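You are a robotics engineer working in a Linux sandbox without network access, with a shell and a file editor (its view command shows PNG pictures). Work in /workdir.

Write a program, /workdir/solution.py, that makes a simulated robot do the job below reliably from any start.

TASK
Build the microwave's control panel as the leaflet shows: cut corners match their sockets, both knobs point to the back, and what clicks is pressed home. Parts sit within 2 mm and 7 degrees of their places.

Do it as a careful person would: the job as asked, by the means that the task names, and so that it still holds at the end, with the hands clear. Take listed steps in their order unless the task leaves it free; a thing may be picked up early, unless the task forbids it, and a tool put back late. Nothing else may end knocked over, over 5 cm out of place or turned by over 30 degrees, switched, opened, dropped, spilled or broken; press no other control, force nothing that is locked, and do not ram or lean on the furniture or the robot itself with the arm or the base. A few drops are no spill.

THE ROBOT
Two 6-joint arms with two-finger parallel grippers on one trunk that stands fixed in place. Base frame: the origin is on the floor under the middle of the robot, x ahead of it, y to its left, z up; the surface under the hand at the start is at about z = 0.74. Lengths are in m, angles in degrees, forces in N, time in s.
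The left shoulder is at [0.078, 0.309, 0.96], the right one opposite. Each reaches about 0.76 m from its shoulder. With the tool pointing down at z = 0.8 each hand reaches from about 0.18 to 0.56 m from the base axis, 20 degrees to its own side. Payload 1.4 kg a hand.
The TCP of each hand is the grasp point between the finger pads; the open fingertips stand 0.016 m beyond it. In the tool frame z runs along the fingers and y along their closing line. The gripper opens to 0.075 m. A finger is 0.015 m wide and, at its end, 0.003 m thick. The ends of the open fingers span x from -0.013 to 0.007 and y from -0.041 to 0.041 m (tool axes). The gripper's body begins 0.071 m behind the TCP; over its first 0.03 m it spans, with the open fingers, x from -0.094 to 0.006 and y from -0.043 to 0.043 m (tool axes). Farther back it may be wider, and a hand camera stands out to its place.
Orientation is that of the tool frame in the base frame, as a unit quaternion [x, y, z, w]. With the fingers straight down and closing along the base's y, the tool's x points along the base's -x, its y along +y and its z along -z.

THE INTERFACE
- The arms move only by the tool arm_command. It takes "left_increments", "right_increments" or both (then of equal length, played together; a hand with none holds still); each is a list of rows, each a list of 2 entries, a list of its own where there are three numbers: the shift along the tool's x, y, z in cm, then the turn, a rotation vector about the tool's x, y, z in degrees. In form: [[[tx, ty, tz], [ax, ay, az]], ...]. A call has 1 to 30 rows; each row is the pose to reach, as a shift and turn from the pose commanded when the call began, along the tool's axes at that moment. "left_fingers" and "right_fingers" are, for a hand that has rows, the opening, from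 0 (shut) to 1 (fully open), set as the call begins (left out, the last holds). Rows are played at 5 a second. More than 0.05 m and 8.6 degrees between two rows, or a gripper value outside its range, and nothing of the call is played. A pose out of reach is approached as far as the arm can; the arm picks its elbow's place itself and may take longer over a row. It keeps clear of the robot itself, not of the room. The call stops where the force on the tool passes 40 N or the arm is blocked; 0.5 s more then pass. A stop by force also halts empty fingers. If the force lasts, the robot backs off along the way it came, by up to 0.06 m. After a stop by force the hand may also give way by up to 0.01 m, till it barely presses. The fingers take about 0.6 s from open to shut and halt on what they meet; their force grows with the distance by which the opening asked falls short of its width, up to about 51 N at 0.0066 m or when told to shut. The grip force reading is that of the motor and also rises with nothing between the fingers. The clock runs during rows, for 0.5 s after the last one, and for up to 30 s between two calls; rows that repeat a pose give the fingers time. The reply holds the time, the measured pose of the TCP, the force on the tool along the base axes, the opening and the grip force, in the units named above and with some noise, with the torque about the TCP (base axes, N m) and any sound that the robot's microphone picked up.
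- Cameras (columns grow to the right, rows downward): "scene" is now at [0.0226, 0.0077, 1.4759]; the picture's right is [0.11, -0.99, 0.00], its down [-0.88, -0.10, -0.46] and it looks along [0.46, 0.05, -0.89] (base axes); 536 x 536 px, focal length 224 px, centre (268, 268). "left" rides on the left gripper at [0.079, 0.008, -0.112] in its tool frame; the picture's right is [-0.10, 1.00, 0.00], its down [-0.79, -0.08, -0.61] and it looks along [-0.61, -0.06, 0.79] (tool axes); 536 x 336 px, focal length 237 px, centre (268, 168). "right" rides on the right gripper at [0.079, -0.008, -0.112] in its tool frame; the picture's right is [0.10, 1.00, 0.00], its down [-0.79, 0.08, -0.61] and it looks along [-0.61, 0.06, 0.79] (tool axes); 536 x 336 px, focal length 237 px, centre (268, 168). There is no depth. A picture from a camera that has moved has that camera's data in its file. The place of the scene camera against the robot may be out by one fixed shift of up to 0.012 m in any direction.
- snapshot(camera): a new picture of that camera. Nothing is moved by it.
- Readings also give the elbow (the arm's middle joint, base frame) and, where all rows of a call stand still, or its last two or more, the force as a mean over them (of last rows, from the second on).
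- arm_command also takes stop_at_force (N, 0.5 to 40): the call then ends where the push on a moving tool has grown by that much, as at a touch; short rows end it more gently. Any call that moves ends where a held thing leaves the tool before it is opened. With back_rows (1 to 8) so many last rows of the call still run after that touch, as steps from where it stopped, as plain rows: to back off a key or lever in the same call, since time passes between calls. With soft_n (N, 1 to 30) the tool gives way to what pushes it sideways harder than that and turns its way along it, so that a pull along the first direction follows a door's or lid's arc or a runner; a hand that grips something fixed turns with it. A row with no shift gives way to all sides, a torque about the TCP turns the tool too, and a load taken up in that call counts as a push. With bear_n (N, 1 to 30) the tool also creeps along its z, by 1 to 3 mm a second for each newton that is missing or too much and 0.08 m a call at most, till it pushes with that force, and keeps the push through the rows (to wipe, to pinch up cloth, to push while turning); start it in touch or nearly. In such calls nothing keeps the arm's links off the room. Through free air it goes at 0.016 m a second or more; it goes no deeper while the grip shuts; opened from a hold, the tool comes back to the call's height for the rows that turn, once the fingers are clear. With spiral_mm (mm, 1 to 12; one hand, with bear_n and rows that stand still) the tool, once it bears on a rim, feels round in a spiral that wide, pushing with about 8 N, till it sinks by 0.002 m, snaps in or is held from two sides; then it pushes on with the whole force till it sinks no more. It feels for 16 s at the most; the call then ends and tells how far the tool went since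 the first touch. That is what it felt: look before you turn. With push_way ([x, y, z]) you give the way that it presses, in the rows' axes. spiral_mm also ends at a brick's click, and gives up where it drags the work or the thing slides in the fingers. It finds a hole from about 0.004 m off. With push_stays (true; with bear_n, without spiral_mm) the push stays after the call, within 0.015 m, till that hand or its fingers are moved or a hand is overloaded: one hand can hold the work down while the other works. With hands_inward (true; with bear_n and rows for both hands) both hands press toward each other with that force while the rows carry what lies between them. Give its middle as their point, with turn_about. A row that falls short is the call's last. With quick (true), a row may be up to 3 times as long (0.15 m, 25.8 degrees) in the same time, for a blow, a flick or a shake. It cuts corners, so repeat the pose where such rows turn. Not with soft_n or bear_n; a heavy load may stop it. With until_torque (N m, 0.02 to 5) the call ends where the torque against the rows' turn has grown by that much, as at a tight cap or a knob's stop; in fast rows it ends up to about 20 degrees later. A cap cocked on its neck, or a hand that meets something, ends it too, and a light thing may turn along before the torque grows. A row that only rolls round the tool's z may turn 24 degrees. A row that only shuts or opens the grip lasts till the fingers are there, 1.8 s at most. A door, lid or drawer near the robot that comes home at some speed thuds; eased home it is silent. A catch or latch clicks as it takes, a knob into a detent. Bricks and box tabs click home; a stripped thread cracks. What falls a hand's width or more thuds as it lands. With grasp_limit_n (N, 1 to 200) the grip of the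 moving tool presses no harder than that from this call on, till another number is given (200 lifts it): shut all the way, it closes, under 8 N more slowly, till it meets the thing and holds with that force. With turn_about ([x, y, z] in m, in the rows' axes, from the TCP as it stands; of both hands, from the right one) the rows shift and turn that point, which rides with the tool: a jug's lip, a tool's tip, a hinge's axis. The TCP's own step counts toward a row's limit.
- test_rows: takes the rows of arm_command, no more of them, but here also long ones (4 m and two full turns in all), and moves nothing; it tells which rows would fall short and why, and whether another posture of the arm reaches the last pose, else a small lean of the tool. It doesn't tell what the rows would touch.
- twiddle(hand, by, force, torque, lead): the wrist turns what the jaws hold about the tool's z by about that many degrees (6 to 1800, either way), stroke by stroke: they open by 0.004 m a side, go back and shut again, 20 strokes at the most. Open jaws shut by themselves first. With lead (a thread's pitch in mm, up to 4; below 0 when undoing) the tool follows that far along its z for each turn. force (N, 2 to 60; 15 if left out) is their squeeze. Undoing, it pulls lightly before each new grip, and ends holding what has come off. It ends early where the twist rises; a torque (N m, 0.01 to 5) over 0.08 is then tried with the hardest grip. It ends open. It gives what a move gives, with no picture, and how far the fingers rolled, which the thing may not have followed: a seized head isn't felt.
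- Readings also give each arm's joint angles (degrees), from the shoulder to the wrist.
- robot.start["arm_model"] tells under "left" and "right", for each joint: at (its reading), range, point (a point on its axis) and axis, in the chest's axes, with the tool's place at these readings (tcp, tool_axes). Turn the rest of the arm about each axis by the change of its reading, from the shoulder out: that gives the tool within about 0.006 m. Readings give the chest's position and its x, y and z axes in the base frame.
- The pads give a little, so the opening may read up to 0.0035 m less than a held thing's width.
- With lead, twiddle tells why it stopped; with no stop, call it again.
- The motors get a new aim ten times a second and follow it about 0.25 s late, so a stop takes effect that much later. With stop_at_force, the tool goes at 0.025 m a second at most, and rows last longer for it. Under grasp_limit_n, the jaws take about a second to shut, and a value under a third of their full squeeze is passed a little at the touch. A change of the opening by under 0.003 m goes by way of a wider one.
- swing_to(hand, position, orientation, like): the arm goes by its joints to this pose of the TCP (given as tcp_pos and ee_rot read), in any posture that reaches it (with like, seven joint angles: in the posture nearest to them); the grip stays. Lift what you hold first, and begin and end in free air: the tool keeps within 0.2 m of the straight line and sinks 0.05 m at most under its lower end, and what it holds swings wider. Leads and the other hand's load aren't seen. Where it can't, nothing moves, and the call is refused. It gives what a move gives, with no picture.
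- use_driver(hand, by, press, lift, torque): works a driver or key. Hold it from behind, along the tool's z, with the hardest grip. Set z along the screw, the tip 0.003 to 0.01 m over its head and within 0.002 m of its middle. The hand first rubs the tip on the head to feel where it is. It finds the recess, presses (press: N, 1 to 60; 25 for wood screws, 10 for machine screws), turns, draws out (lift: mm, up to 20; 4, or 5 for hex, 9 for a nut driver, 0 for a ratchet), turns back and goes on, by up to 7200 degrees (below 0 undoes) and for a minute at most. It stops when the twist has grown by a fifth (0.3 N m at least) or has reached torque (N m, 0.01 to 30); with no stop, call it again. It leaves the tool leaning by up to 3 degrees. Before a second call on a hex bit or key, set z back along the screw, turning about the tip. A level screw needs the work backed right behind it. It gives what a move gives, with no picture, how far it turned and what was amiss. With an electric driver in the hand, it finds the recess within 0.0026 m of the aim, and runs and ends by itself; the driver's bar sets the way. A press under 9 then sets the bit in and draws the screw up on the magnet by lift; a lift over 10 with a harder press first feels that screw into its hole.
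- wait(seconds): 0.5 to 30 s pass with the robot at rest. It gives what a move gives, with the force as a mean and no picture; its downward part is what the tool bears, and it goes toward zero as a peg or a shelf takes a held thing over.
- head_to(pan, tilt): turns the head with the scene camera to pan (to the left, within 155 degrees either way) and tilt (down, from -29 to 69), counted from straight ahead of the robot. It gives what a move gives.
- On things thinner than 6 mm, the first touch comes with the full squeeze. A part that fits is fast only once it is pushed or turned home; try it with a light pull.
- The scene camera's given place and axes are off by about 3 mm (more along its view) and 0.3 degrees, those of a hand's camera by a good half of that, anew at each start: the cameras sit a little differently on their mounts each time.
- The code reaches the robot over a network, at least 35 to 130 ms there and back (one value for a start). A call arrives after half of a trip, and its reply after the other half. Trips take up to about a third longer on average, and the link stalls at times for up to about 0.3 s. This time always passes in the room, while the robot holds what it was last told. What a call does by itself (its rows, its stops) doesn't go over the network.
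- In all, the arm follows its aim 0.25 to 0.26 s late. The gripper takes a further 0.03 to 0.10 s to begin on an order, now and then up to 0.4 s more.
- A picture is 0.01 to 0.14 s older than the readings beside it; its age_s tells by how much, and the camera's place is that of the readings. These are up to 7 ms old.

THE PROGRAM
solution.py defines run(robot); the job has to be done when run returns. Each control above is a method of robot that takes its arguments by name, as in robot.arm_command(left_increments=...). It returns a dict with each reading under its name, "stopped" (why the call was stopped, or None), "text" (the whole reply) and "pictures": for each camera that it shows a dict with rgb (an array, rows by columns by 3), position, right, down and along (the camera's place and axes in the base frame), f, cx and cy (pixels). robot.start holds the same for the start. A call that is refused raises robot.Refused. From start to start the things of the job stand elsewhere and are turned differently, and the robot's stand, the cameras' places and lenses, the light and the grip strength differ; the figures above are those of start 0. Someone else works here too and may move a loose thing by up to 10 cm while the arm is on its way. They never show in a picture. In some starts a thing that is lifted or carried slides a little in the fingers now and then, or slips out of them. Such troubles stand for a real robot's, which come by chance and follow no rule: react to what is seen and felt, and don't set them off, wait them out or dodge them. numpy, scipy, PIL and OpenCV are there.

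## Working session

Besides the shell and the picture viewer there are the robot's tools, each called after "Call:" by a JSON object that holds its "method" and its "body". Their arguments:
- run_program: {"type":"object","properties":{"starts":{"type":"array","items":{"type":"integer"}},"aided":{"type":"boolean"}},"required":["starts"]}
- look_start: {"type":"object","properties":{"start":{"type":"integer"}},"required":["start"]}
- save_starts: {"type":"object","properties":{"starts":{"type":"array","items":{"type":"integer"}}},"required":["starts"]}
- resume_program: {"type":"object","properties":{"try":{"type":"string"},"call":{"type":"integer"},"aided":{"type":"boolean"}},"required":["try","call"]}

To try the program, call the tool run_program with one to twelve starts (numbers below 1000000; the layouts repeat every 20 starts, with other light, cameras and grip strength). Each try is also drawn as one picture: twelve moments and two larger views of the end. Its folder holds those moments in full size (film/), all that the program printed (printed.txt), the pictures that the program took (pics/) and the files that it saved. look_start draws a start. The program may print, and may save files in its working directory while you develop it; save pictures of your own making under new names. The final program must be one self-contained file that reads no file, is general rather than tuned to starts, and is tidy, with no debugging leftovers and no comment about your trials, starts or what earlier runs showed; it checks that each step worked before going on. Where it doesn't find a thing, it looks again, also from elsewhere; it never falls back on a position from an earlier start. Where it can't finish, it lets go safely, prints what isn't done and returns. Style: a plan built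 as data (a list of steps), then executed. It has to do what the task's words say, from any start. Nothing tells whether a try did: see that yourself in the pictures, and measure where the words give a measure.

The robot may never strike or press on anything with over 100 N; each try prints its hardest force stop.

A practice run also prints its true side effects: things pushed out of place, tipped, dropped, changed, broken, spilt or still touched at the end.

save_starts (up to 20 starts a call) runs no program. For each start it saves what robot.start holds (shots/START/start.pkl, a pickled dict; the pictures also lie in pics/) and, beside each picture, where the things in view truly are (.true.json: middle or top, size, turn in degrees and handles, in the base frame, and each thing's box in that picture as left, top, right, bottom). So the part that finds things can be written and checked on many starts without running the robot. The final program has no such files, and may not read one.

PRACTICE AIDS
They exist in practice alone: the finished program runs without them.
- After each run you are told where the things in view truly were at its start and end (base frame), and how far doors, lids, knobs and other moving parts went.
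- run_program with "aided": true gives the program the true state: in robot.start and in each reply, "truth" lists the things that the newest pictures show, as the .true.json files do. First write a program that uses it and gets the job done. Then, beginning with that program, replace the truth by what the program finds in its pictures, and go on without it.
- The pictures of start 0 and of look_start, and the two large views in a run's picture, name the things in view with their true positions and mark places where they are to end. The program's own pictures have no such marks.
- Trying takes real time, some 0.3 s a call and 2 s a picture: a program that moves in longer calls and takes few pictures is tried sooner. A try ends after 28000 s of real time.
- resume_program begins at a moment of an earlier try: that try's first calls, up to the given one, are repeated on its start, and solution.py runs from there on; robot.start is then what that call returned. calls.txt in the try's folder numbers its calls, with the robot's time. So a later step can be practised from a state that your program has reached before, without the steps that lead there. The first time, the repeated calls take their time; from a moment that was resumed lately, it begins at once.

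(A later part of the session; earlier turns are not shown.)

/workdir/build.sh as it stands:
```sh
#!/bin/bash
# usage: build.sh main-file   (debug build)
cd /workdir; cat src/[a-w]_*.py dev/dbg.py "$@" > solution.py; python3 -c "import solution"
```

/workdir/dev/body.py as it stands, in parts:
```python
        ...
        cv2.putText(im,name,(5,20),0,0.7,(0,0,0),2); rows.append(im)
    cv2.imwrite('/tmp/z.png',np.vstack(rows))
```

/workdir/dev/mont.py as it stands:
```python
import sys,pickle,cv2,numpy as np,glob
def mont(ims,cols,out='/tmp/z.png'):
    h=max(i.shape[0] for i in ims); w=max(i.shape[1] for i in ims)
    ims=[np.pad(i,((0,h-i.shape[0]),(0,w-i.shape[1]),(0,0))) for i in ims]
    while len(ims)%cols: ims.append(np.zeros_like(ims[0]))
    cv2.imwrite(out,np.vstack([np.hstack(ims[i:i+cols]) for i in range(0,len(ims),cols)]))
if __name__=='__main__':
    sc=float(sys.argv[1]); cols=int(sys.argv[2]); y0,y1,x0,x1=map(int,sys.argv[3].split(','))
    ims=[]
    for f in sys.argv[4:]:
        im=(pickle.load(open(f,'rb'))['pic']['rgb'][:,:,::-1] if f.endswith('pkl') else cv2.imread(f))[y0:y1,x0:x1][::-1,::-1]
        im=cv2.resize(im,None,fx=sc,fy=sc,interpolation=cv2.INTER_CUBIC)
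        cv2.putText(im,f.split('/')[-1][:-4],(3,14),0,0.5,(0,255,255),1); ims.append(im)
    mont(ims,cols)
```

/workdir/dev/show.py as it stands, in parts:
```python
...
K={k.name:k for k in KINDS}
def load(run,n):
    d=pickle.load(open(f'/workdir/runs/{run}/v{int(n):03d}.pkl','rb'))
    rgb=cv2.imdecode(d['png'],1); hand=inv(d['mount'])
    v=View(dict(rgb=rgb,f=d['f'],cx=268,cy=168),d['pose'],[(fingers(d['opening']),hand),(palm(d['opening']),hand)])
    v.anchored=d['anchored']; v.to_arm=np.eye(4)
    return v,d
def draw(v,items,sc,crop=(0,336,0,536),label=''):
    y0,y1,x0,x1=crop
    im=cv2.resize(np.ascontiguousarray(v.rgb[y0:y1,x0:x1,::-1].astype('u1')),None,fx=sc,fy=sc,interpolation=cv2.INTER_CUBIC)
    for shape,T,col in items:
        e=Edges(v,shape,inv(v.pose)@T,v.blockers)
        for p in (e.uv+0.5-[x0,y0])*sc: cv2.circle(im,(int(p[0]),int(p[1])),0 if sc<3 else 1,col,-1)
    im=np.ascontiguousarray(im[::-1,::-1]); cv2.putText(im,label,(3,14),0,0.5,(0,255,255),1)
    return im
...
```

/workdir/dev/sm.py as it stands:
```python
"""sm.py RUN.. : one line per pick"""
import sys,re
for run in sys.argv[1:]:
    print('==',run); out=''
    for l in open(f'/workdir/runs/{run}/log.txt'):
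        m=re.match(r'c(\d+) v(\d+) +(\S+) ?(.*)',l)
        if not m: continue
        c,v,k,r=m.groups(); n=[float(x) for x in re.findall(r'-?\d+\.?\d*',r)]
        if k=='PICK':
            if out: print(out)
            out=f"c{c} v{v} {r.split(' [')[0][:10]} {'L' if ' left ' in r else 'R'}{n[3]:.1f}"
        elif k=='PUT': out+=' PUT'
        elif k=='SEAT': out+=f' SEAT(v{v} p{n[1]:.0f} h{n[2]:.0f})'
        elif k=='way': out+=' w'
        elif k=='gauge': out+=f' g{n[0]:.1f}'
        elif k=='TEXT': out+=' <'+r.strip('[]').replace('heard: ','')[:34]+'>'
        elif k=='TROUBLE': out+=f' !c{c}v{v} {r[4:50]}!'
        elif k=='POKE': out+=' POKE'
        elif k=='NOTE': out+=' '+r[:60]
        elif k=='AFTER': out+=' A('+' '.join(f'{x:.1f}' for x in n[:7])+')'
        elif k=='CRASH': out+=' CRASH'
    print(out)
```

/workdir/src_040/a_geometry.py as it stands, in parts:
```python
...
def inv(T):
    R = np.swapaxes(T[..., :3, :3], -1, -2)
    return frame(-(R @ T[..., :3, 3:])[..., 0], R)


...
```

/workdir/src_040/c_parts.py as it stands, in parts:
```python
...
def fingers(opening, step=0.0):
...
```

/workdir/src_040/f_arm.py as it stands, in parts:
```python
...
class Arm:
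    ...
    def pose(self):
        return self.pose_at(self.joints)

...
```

View /workdir/runs/041_start119/film.png

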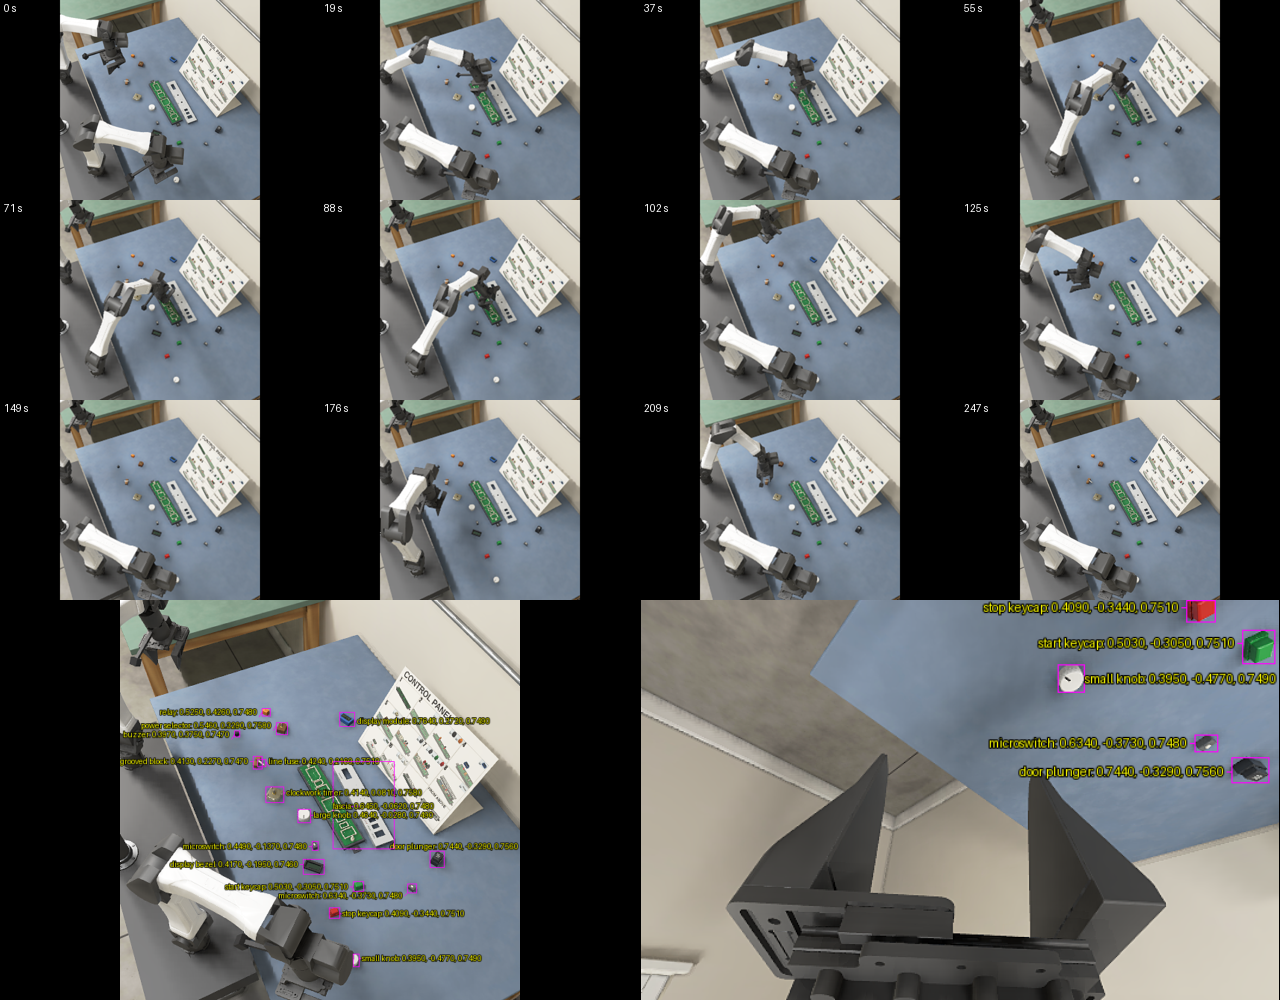

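```bash
cd /workdir; ls runs/041_start119/pics/*.png | tail -12; cat > dev/pics.py <<'EOF'
import sys, cv2, numpy as np, glob
run, scale, crop = sys.argv[1], float(sys.argv[2]), sys.argv[3]
ims=[]
for n in sys.argv[4:]:
    f=glob.glob(f'/workdir/runs/{run}/pics/{int(n):03d}_*.png')[0]
    im=cv2.imread(f)
    if crop=='tip': im=im[90:290,150:390]
    im=cv2.resize(im,None,fx=scale,fy=scale,interpolation=cv2.INTER_CUBIC)
    cv2.putText(im,n,(5,20),0,0.7,(0,255,255),2); ims.append(im)
per=max(1,1500//ims[0].shape[1])
while len(ims)%per: ims.append(ims[0]*0)
cv2.imwrite('/tmp/z.png',np.vstack([np.hstack(ims[i:i+per]) for i in range(0,len(ims),per)]))
EOF
python3 dev/pics.py 041_start119 2 tip 146 148 150 157 161 165
```

```text
runs/041_start119/pics/161_right.png
runs/041_start119/pics/164_right.png
runs/041_start119/pics/168_right.png
runs/041_start119/pics/174_left.png
runs/041_start119/pics/176_left.png
runs/041_start119/pics/179_left.png
runs/041_start119/pics/186_left.png
runs/041_start119/pics/191_left.png
runs/041_start119/pics/195_left.png
runs/041_start119/pics/199_left.png
runs/041_start119/pics/203_left.png
runs/041_start119/pics/208_left.pngTraceback (most recent call last):
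  File "/workdir/dev/pics.py", line 5, in <module>
    f=glob.glob(f'/workdir/runs/{run}/pics/{int(n):03d}_*.png')[0]
      ~~~~~~~~~~~~~~~~~~~~~~~~~~~~~~~~~~~~~~~~~~~~~~~~~~~~~~~~~^^^
IndexError: list index out of range
```

View /tmp/z.png

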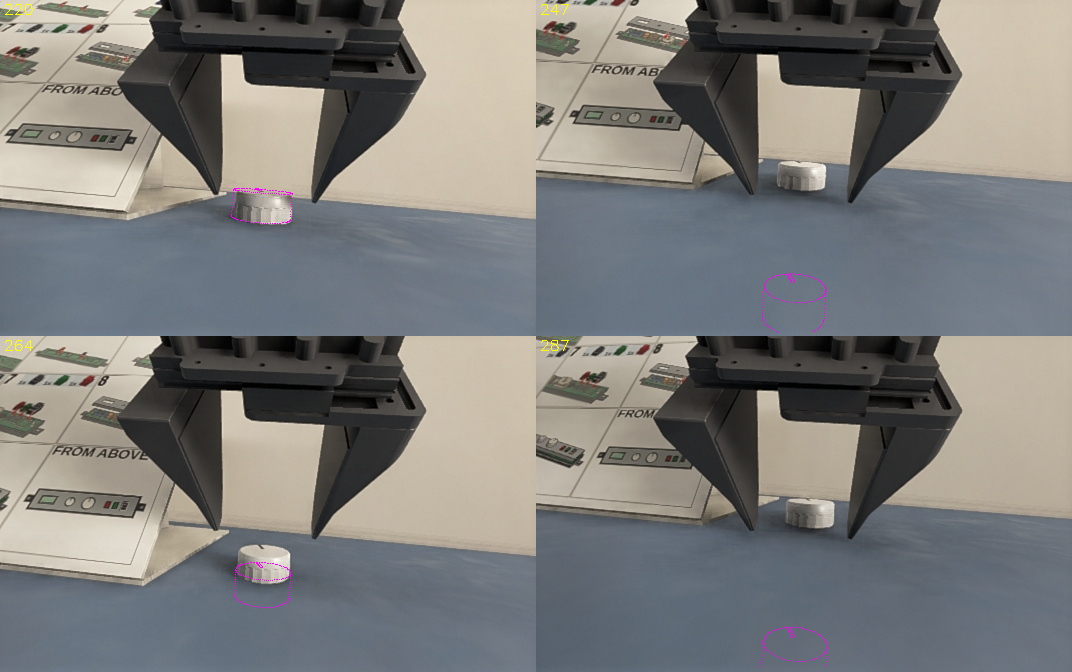

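```bash
cd /workdir; python3 dev/pics.py 041_start119 2 tip 174 176 179 186 191 195
```

```text
(no output)
```

View /tmp/z.png

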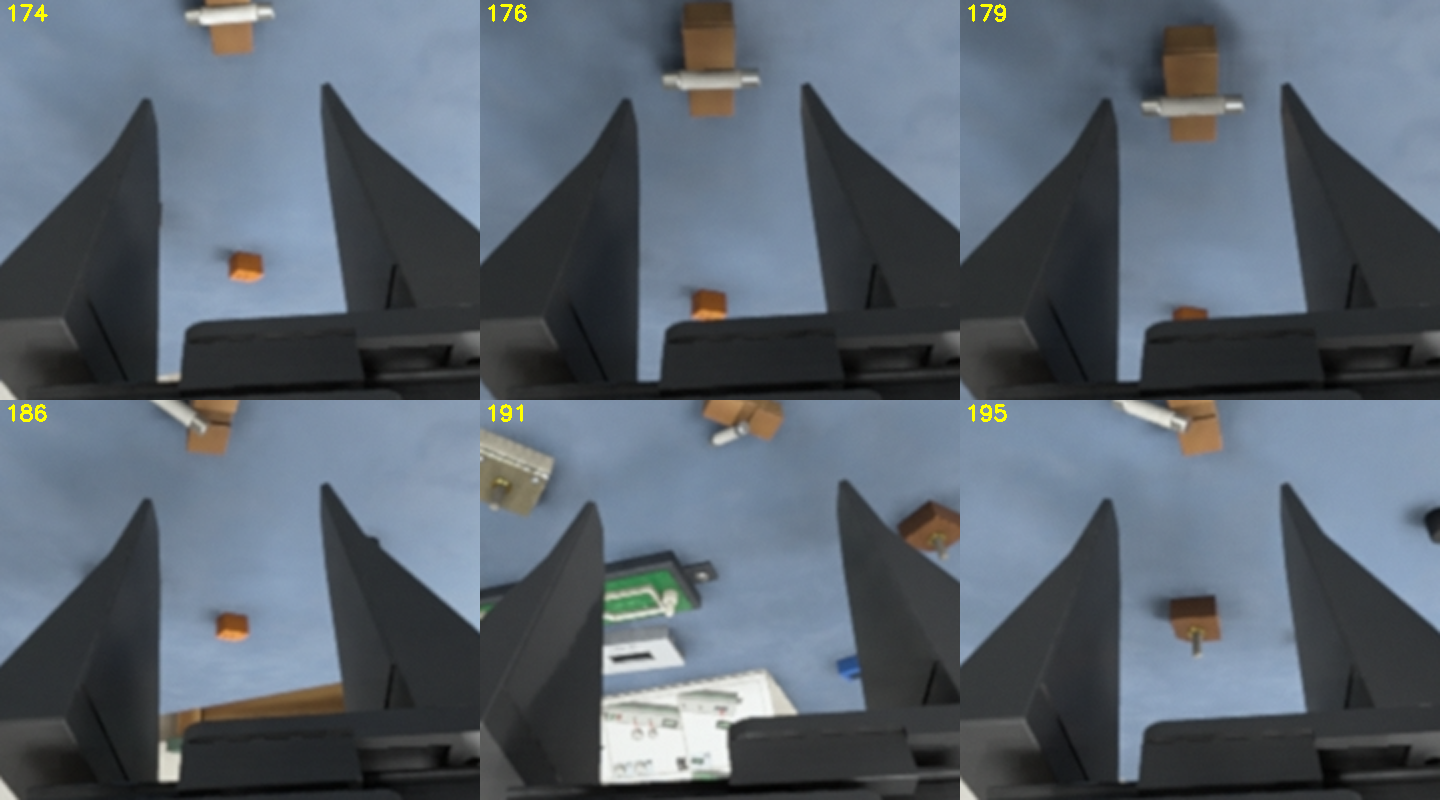

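```bash
cd /workdir; for r in runs/040_* runs/034_*; do awk '/PICK fuse/ && /width 32/ {f=1; p=$0} f && /track/ {l=$0} f && /gripped/ {print substr(p,index(p,"pitch"),30), substr(l,index(l,"tool")), $4; f=0}' $r/log.txt; done; cat dev/x_one.py; cat runs/041_start119/pics/179_left.json | head -c 600
```

```text
pitch 16.00 heading -62.04 tool [-0.19 -0.24 0.05 0.16 0.21 0.73] 30.90
pitch 16.00 heading 80.85 tool [1.47 1.19 -0.26 -0.09 0.22 -0.04] 30.70
pitch 16.00 heading -89.17 tool [0.87 -0.68 0.63 -0.17 -0.25 -0.05] 30.70
pitch 16.00 heading -82.99 tool [0.16 0.18 0.07 0.13 -0.05 0.16] 30.70
pitch 16.00 heading -64.29 tool [1.03 -0.32 -0.24 0.43 0.15 0.23] 30.80
pitch 16.00 heading 67.16 tool [0.65 0.19 0.21 0.22 0.05 -0.05] 30.90
pitch 16.00 heading 99.44 tool [0.16 -0.41 -0.53 0.02 -0.10 -0.38] 31.10
pitch 23.00 heading 73.07 tool [0.25 -1.41 -0.12 0.02 0.00 -0.81] 30.50
pitch 16.00 heading -93.80 tool [-0.29 0.18 -0.21 -0.49 0.14 0.38] 30.80
pitch 16.00 heading -66.25 tool [0.40 -0.68 -0.67 -0.11 0.38 0.84] 31.00
pitch 16.00 heading 80.68 tool [-0.19 0.39 -0.30 0.11 -0.04 0.10] 30.70
pitch 16.00 heading -77.84 tool [-0.17 -0.33 1.04 0.50 -0.09 -0.56] 30.60
pitch 16.00 heading -68.76 tool [1.08 0.65 0.13 0.01 0.06 -0.05] 31.00
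pitch 16.00 heading -91.22 tool [1.02 -0.48 0.37 -0.52 0.20 -0.05] 30.50
pitch 16.00 heading -65.31 tool [0.72 -0.88 -0.42 0.04 -0.01 0.25] 30.80
pitch 16.00 heading -65.41 tool [1.09 -0.95 -0.44 0.07 0.18 0.31] 30.60
pitch 16.00 heading -67.08 tool [-0.07 0.38 1.27 -0.16 -0.05 -0.90] 30.90
pitch 16.00 heading -54.96 tool [-0.02 -0.21 0.71 0.51 0.02 -0.50] 30.70
pitch 16.00 heading -65.94 tool [0.35 -0.77 -0.12 -0.04 0.02 1.34] 30.80
pitch 16.00 heading -52.45 tool [0.21 -0.91 1.01 0.37 0.01 -0.23] 30.90
pitch 16.00 heading -52.32 tool [-0.29 -0.39 -0.99 -0.11 -0.31 0.15] 31.00
pitch 16.00 heading 60.70 tool [-0.18 0.73 0.49 0.51 0.05 -0.27] 30.80


def run(robot):
    bench = Bench(robot)
    try:
        take_bearings(bench)
        look_around(bench)
        checkpoint(bench)
        carry_out(bench, PLAN[0])
    except Exception as e:
        import traceback
        note('CRASH', traceback.format_exc())
        print('CRASH ' + repr(e)[:100])
{"position": [0.3379, 0.1318, 0.8603], "right": [-0.8283, 0.5584, 0.0465], "down": [0.3729, 0.4873, 0.7896], "along": [0.4183, 0.6714, -0.6118], "f": 236.8, "cx": 268.0, "cy": 168.0, "age_s": 0.097}
```

```bash
cd /workdir; python3 dev/sm.py 040_start100 040_start101 | head -3; grep -n -A12 "PICK fuse" runs/040_start101/log.txt | head -14 | cut -c1-200; cat dev/show.py
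```

```text
== 040_start100
c144 v41 fuse L1.0 PUT
c164 v47 fuse L0.0 table 0.08 SEAT(v52 p23 h-1) lay 0.12 -0.25 -1.36 A(1.0 0.1 0.8 4.8 -1.6 0.0 -0.1) centre width 31.10 0.10 A(1.0 -0.0 -0.2 4.8 -2.4 -0.0 -0.4) POKE <snap> A(1.0 -0.0 -1.6 -0.1 1.6 -0.0 -0.5) A(1.0 -0.1 -1.7 -0.0 0.8 -0.0 -0.5) centre width 30.90 0.35 A(1.0 -0.1 -0.3 0.4 -0.9 -0.0 -0.2) POKE A(1.0 0.0 -0.5 -0.0 0.5 0.0 -0.5)
77:c153 v43 PICK fuse [439.06 350.76] 80.85 left cost 1.02 width 32 opening 52.00 short 0.00 tip 0.80 pitch 16.00 heading 80.85
78-c156 v44   recognise fuse [2.22 3.86 -0.17 0.00 -0.00 1.41] 0.80 [0.16]
79-c156 v44   inspect [435.60 353.57 11.59] 82.26 0.80 [[e fuse [437.00 363.00 755.00] [752.00 758.00] -99.00 0] [ block [437.00 363.00 747.00] [740.00 754.00] -99.00 0]]
80-c156 v44   settle [-1.16 -2.73 29.54]
81-c157 v44   settle [-0.26 0.41 -0.83]
82-c158 v45   track [0.51 -0.30 -0.49 0.08 0.00 -0.61] 0.78 z 11.11 tool [-3.62 0.61 -13.17 -0.36 0.04 -0.68]
83-c158 v45   settle [-0.58 -0.07 13.66]
84-c159 v45   settle [-0.33 1.87 -0.51]
85-c160 v45   settle [-0.21 -1.50 -1.79]
86-c161 v45   settle [-1.21 -1.08 -0.38]
87-c162 v46   track [0.24 -0.14 -0.23 0.09 0.01 -0.37] 0.77 z 10.87 tool [1.47 1.19 -0.26 -0.09 0.22 -0.04]
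88-c163 v46   gripped 30.70 59.90
89-c164 v47   in hand [-0.40 -0.21 -0.28 0.13 0.14 -0.14] 0.80 opening 30.70
--
"""show.py RUN scale crop v1 v2 ... : views with model overlays. crop = 'all' or 'tip' or y0,y1,x0,x1 ; suffix r on view = raw"""
import sys,pickle
sys.path[:0]=['/workdir','/workdir/dev']
from solution import *
from mont import mont
K={k.name:k for k in KINDS}
def load(run,n):
    d=pickle.load(open(f'/workdir/runs/{run}/v{int(n):03d}.pkl','rb'))
    rgb=cv2.imdecode(d['png'],1); hand=inv(d['mount'])
    v=View(dict(rgb=rgb,f=d['f'],cx=268,cy=168),d['pose'],[(fingers(d['opening']),hand),(palm(d['opening']),hand)])
    v.anchored=d['anchored']; v.to_arm=np.eye(4)
    return v,d
def draw(v,items,sc,crop=(0,336,0,536),label=''):
    y0,y1,x0,x1=crop
    im=cv2.resize(np.ascontiguousarray(v.rgb[y0:y1,x0:x1,::-1].astype('u1')),None,fx=sc,fy=sc,interpolation=cv2.INTER_CUBIC)
    for shape,T,col in items:
        e=Edges(v,shape,inv(v.pose)@T,v.blockers)
        for p in (e.uv+0.5-[x0,y0])*sc: cv2.circle(im,(int(p[0]),int(p[1])),0 if sc<3 else 1,col,-1)
    im=np.ascontiguousarray(im[::-1,::-1]); cv2.putText(im,label,(3,14),0,0.5,(0,255,255),1)
    return im
if __name__=='__main__':
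    run,sc,crop=sys.argv[1],float(sys.argv[2]),sys.argv[3]
    crop={'all':(0,336,0,536),'tip':(70,220,160,376),'wide':(40,260,100,436)}.get(crop) or tuple(map(int,crop.split(',')))
    ims=[]
    for n in sys.argv[4:]:
        v,d=load(run,n.rstrip('r'))
        items=[]
        if not n.endswith('r'):
            items=[(BOARD,d['board'],(255,255,0))]+[(K[k].shape,T,(255,0,255)) for k,T,f in d['things'] if not (d['held'] and d['held'][0]==k)]
            if d['held']: items.append((K[d['held'][0]].shape,v.pose@inv(d['mount'])@d['held'][1],(0,255,255)))
        ims.append(draw(v,items,sc,crop,n))
    mont(ims,max(1,min(len(ims),int(1600//ims[0].shape[1]))))
```

```bash
cd /workdir; python3 dev/show.py 040_start101 2 tip 46 47 46r
```

```text
(no output)
```

View /tmp/z.png

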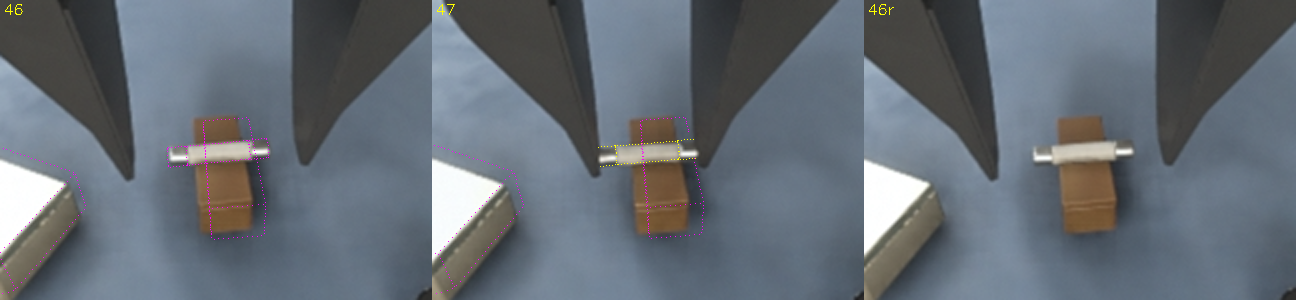

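```bash
cd /workdir; ./build.sh dev/x_one.py
```

```text
(no output)
```

Call:
{"method": "run_program", "body": {"starts": [119], "aided": true}}

```text
start 119: the program ran to its end; ended at 295 s after 212 calls; force stops 0; side effects: none; picture: runs/042_start119/film.png
truly, at the start (base frame, m): power selector middle [0.546, 0.329, 0.758], turned -46.0 degrees; clockwork timer middle [0.414, 0.081, 0.758], turned -140.0 degrees; stop keycap middle [0.409, -0.344, 0.751], turned -97.0 degrees; start keycap middle [0.503, -0.305, 0.751], turned 81.0 degrees; door plunger middle [0.744, -0.329, 0.756], turned -62.0 degrees; display module middle [0.764, 0.272, 0.749], turned 111.0 degrees; relay middle [0.525, 0.426, 0.748], turned 30.0 degrees; buzzer middle [0.397, 0.375, 0.747], turned 124.0 degrees; line fuse middle [0.4, 0.226, 0.755], turned -120.0 degrees; microswitch middle [0.449, -0.137, 0.748], turned 173.0 degrees; microswitch middle [0.634, -0.373, 0.748], turned -159.0 degrees; fascia middle [0.645, -0.062, 0.748], turned -94.0 degrees; display bezel middle [0.417, -0.195, 0.746], turned -46.0 degrees; small knob middle [0.395, -0.477, 0.749], turned 103.0 degrees; large knob middle [0.464, -0.028, 0.749], turned 154.0 degrees; grooved block middle [0.4, 0.226, 0.747], turned -120.0 degrees
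truly, at the end (base frame, m): clockwork timer middle [0.414, 0.081, 0.758], turned -140.0 degrees; stop keycap middle [0.409, -0.344, 0.751], turned -97.0 degrees; start keycap middle [0.503, -0.305, 0.751], turned 81.0 degrees; door plunger middle [0.744, -0.329, 0.756], turned -62.0 degrees; display module middle [0.764, 0.272, 0.749], turned 111.0 degrees; buzzer middle [0.397, 0.375, 0.747], turned 124.0 degrees; line fuse middle [0.555, -0.002, 0.765], turned 90.0 degrees; microswitch middle [0.449, -0.137, 0.748], turned 173.0 degrees; microswitch middle [0.634, -0.373, 0.748], turned -159.0 degrees; fascia middle [0.645, -0.062, 0.748], turned -94.0 degrees; display bezel middle [0.417, -0.195, 0.746], turned -46.0 degrees; small knob middle [0.395, -0.477, 0.749], turned 103.0 degrees; large knob middle [0.464, -0.028, 0.749], turned 154.0 degrees; grooved block middle [0.405, 0.221, 0.747], turned -140.0 degrees; leaflet middle [0.865, -0.038, 0.873], turned -86.0 degrees
Taking up the fuse again: the fingers missed the fuse.
Taking up the fuse again: the fuse is not where it was.
```

```bash
cd /workdir; grep -n -A16 "PICK fuse" runs/042_start119/log.txt | head -18 | cut -c1-220; grep "  fuse \|saw grooved" runs/042_start119/log.txt | head
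```

```text
74:c144 v40 PICK fuse [405.02 233.57] 61.10 left cost 1.22 width 32 opening 52.00 short 0.00 tip 0.80 pitch 16.00 heading 61.10
75-c147 v40 anchor left 12 0 0.71 204 [-0.08 -2.28 0.29 0.45 0.13 -0.02]
76-c147 v41   recognise fuse [-3.03 -3.47 -0.20 0.01 -0.00 1.83] 0.74 [0.13]
77-c147 v41   inspect [406.60 229.24 11.75] 62.93 0.74 [[e fuse [400.00 226.00 755.00] [752.00 758.00] -120.00 0] [ block [400.00 226.00 747.00] [740.00 754.00] -120.00 0]]
78-c147 v41   settle [1.50 3.99 29.41]
79-c148 v41   settle [-0.32 0.67 0.24]
80-c149 v42   track [-0.11 0.21 -0.40 0.03 -0.02 0.30] 0.71 z 12.20 tool [-4.66 0.64 -13.90 0.65 0.06 0.34]
81-c149 v42   settle [-0.11 0.68 14.64]
82-c150 v42   settle [-3.74 0.59 -2.07]
83-c151 v42   settle [-3.03 0.38 -1.99]
84-c152 v42   settle [0.15 -0.56 -0.16]
85-c153 v43   track [-0.17 0.23 -0.75 -0.01 0.01 0.10] 0.62 z 11.44 tool [0.04 -0.49 -0.64 0.28 0.07 -0.30]
86-c154 v43   gripped 6.20 49.70
87-c154 v43 TROUBLE the fingers missed the fuse
88:c157 v43 PICK fuse [406.60 229.24] 62.93 left cost 1.62 width 32 opening 52.00 short 0.00 tip 0.80 pitch 23.00 heading 62.92
89-c160 v43 anchor left 13 0 0.73 170 [0.47 -0.76 0.46 0.24 0.16 -0.07]
90-c160 v44   recognise fuse [-4.36 -7.06 0.08 0.01 -0.00 -8.98] 0.39 [0.20]
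91-c160 v44   inspect [410.90 222.15 11.83] 53.95 0.39 [[ block [405.00 221.00 747.00] [740.00 754.00] -140.00 0]]
c82 v21   saw grooved block [406.58 228.80] 60.60 306.38 [0.62 0.23 0.26 0.37]
c82 v21   fuse 0.81 [0.18 0.47 11.97 0.04 0.00 -0.59]
c85 v22   saw grooved block [404.50 228.35] 59.79 432.34 [0.71 0.22 0.15 0.33]
c103 v28   saw grooved block [404.76 233.87] 60.31 409.54 [0.77 0.40 0.23 0.42]
c103 v28   fuse 0.80 [-0.14 -0.38 11.99 0.02 -0.01 0.79]
c126 v35   saw grooved block [398.59 223.27] 61.07 475.76 [0.58 0.53 0.05 0.04]
c160 v44   saw grooved block [411.53 225.14] 41.28 190.85 [0.66 0.40 0.08 0.14]
c160 v44   fuse 0.39 [-1.22 1.63 11.93 0.01 -0.03 -0.31]
```

```bash
cd /workdir; cat > /tmp/a.py <<'EOF'
import sys; sys.path[:0]=['/workdir','/workdir/dev']
from show import *
ims=[]
for run,n in (('042_start119',43),('040_start101',46),('040_start100',44),('040_start104',45)):
    v,d=load(run,n)
    items=[(K[k].shape,T,(255,0,255)) for k,T,f in d['things'] if k=='fuse']+[(fingers(d['opening'],1.5),v.pose@inv(d['mount']),(0,255,255))]
    v.blockers=[]
    ims.append(draw(v,items,5,(110,190,200,335),run))
mont(ims,2)
EOF
python3 /tmp/a.py; grep -h "^c[0-9]* v[0-9]* mount" runs/042_start119/log.txt runs/040_start101/log.txt
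```

```text
c1 v0 mount left [-0.51 0.88 1.09 -0.06 -0.01 0.04] 0.83
c4 v0 mount right [-0.17 1.12 2.93 -0.05 -0.02 -0.11] 0.83
c1 v0 mount left [0.35 2.42 -3.39 0.02 0.05 0.07] 0.83
c4 v0 mount right [1.19 -0.45 -2.34 0.02 0.01 -0.14] 0.80
```

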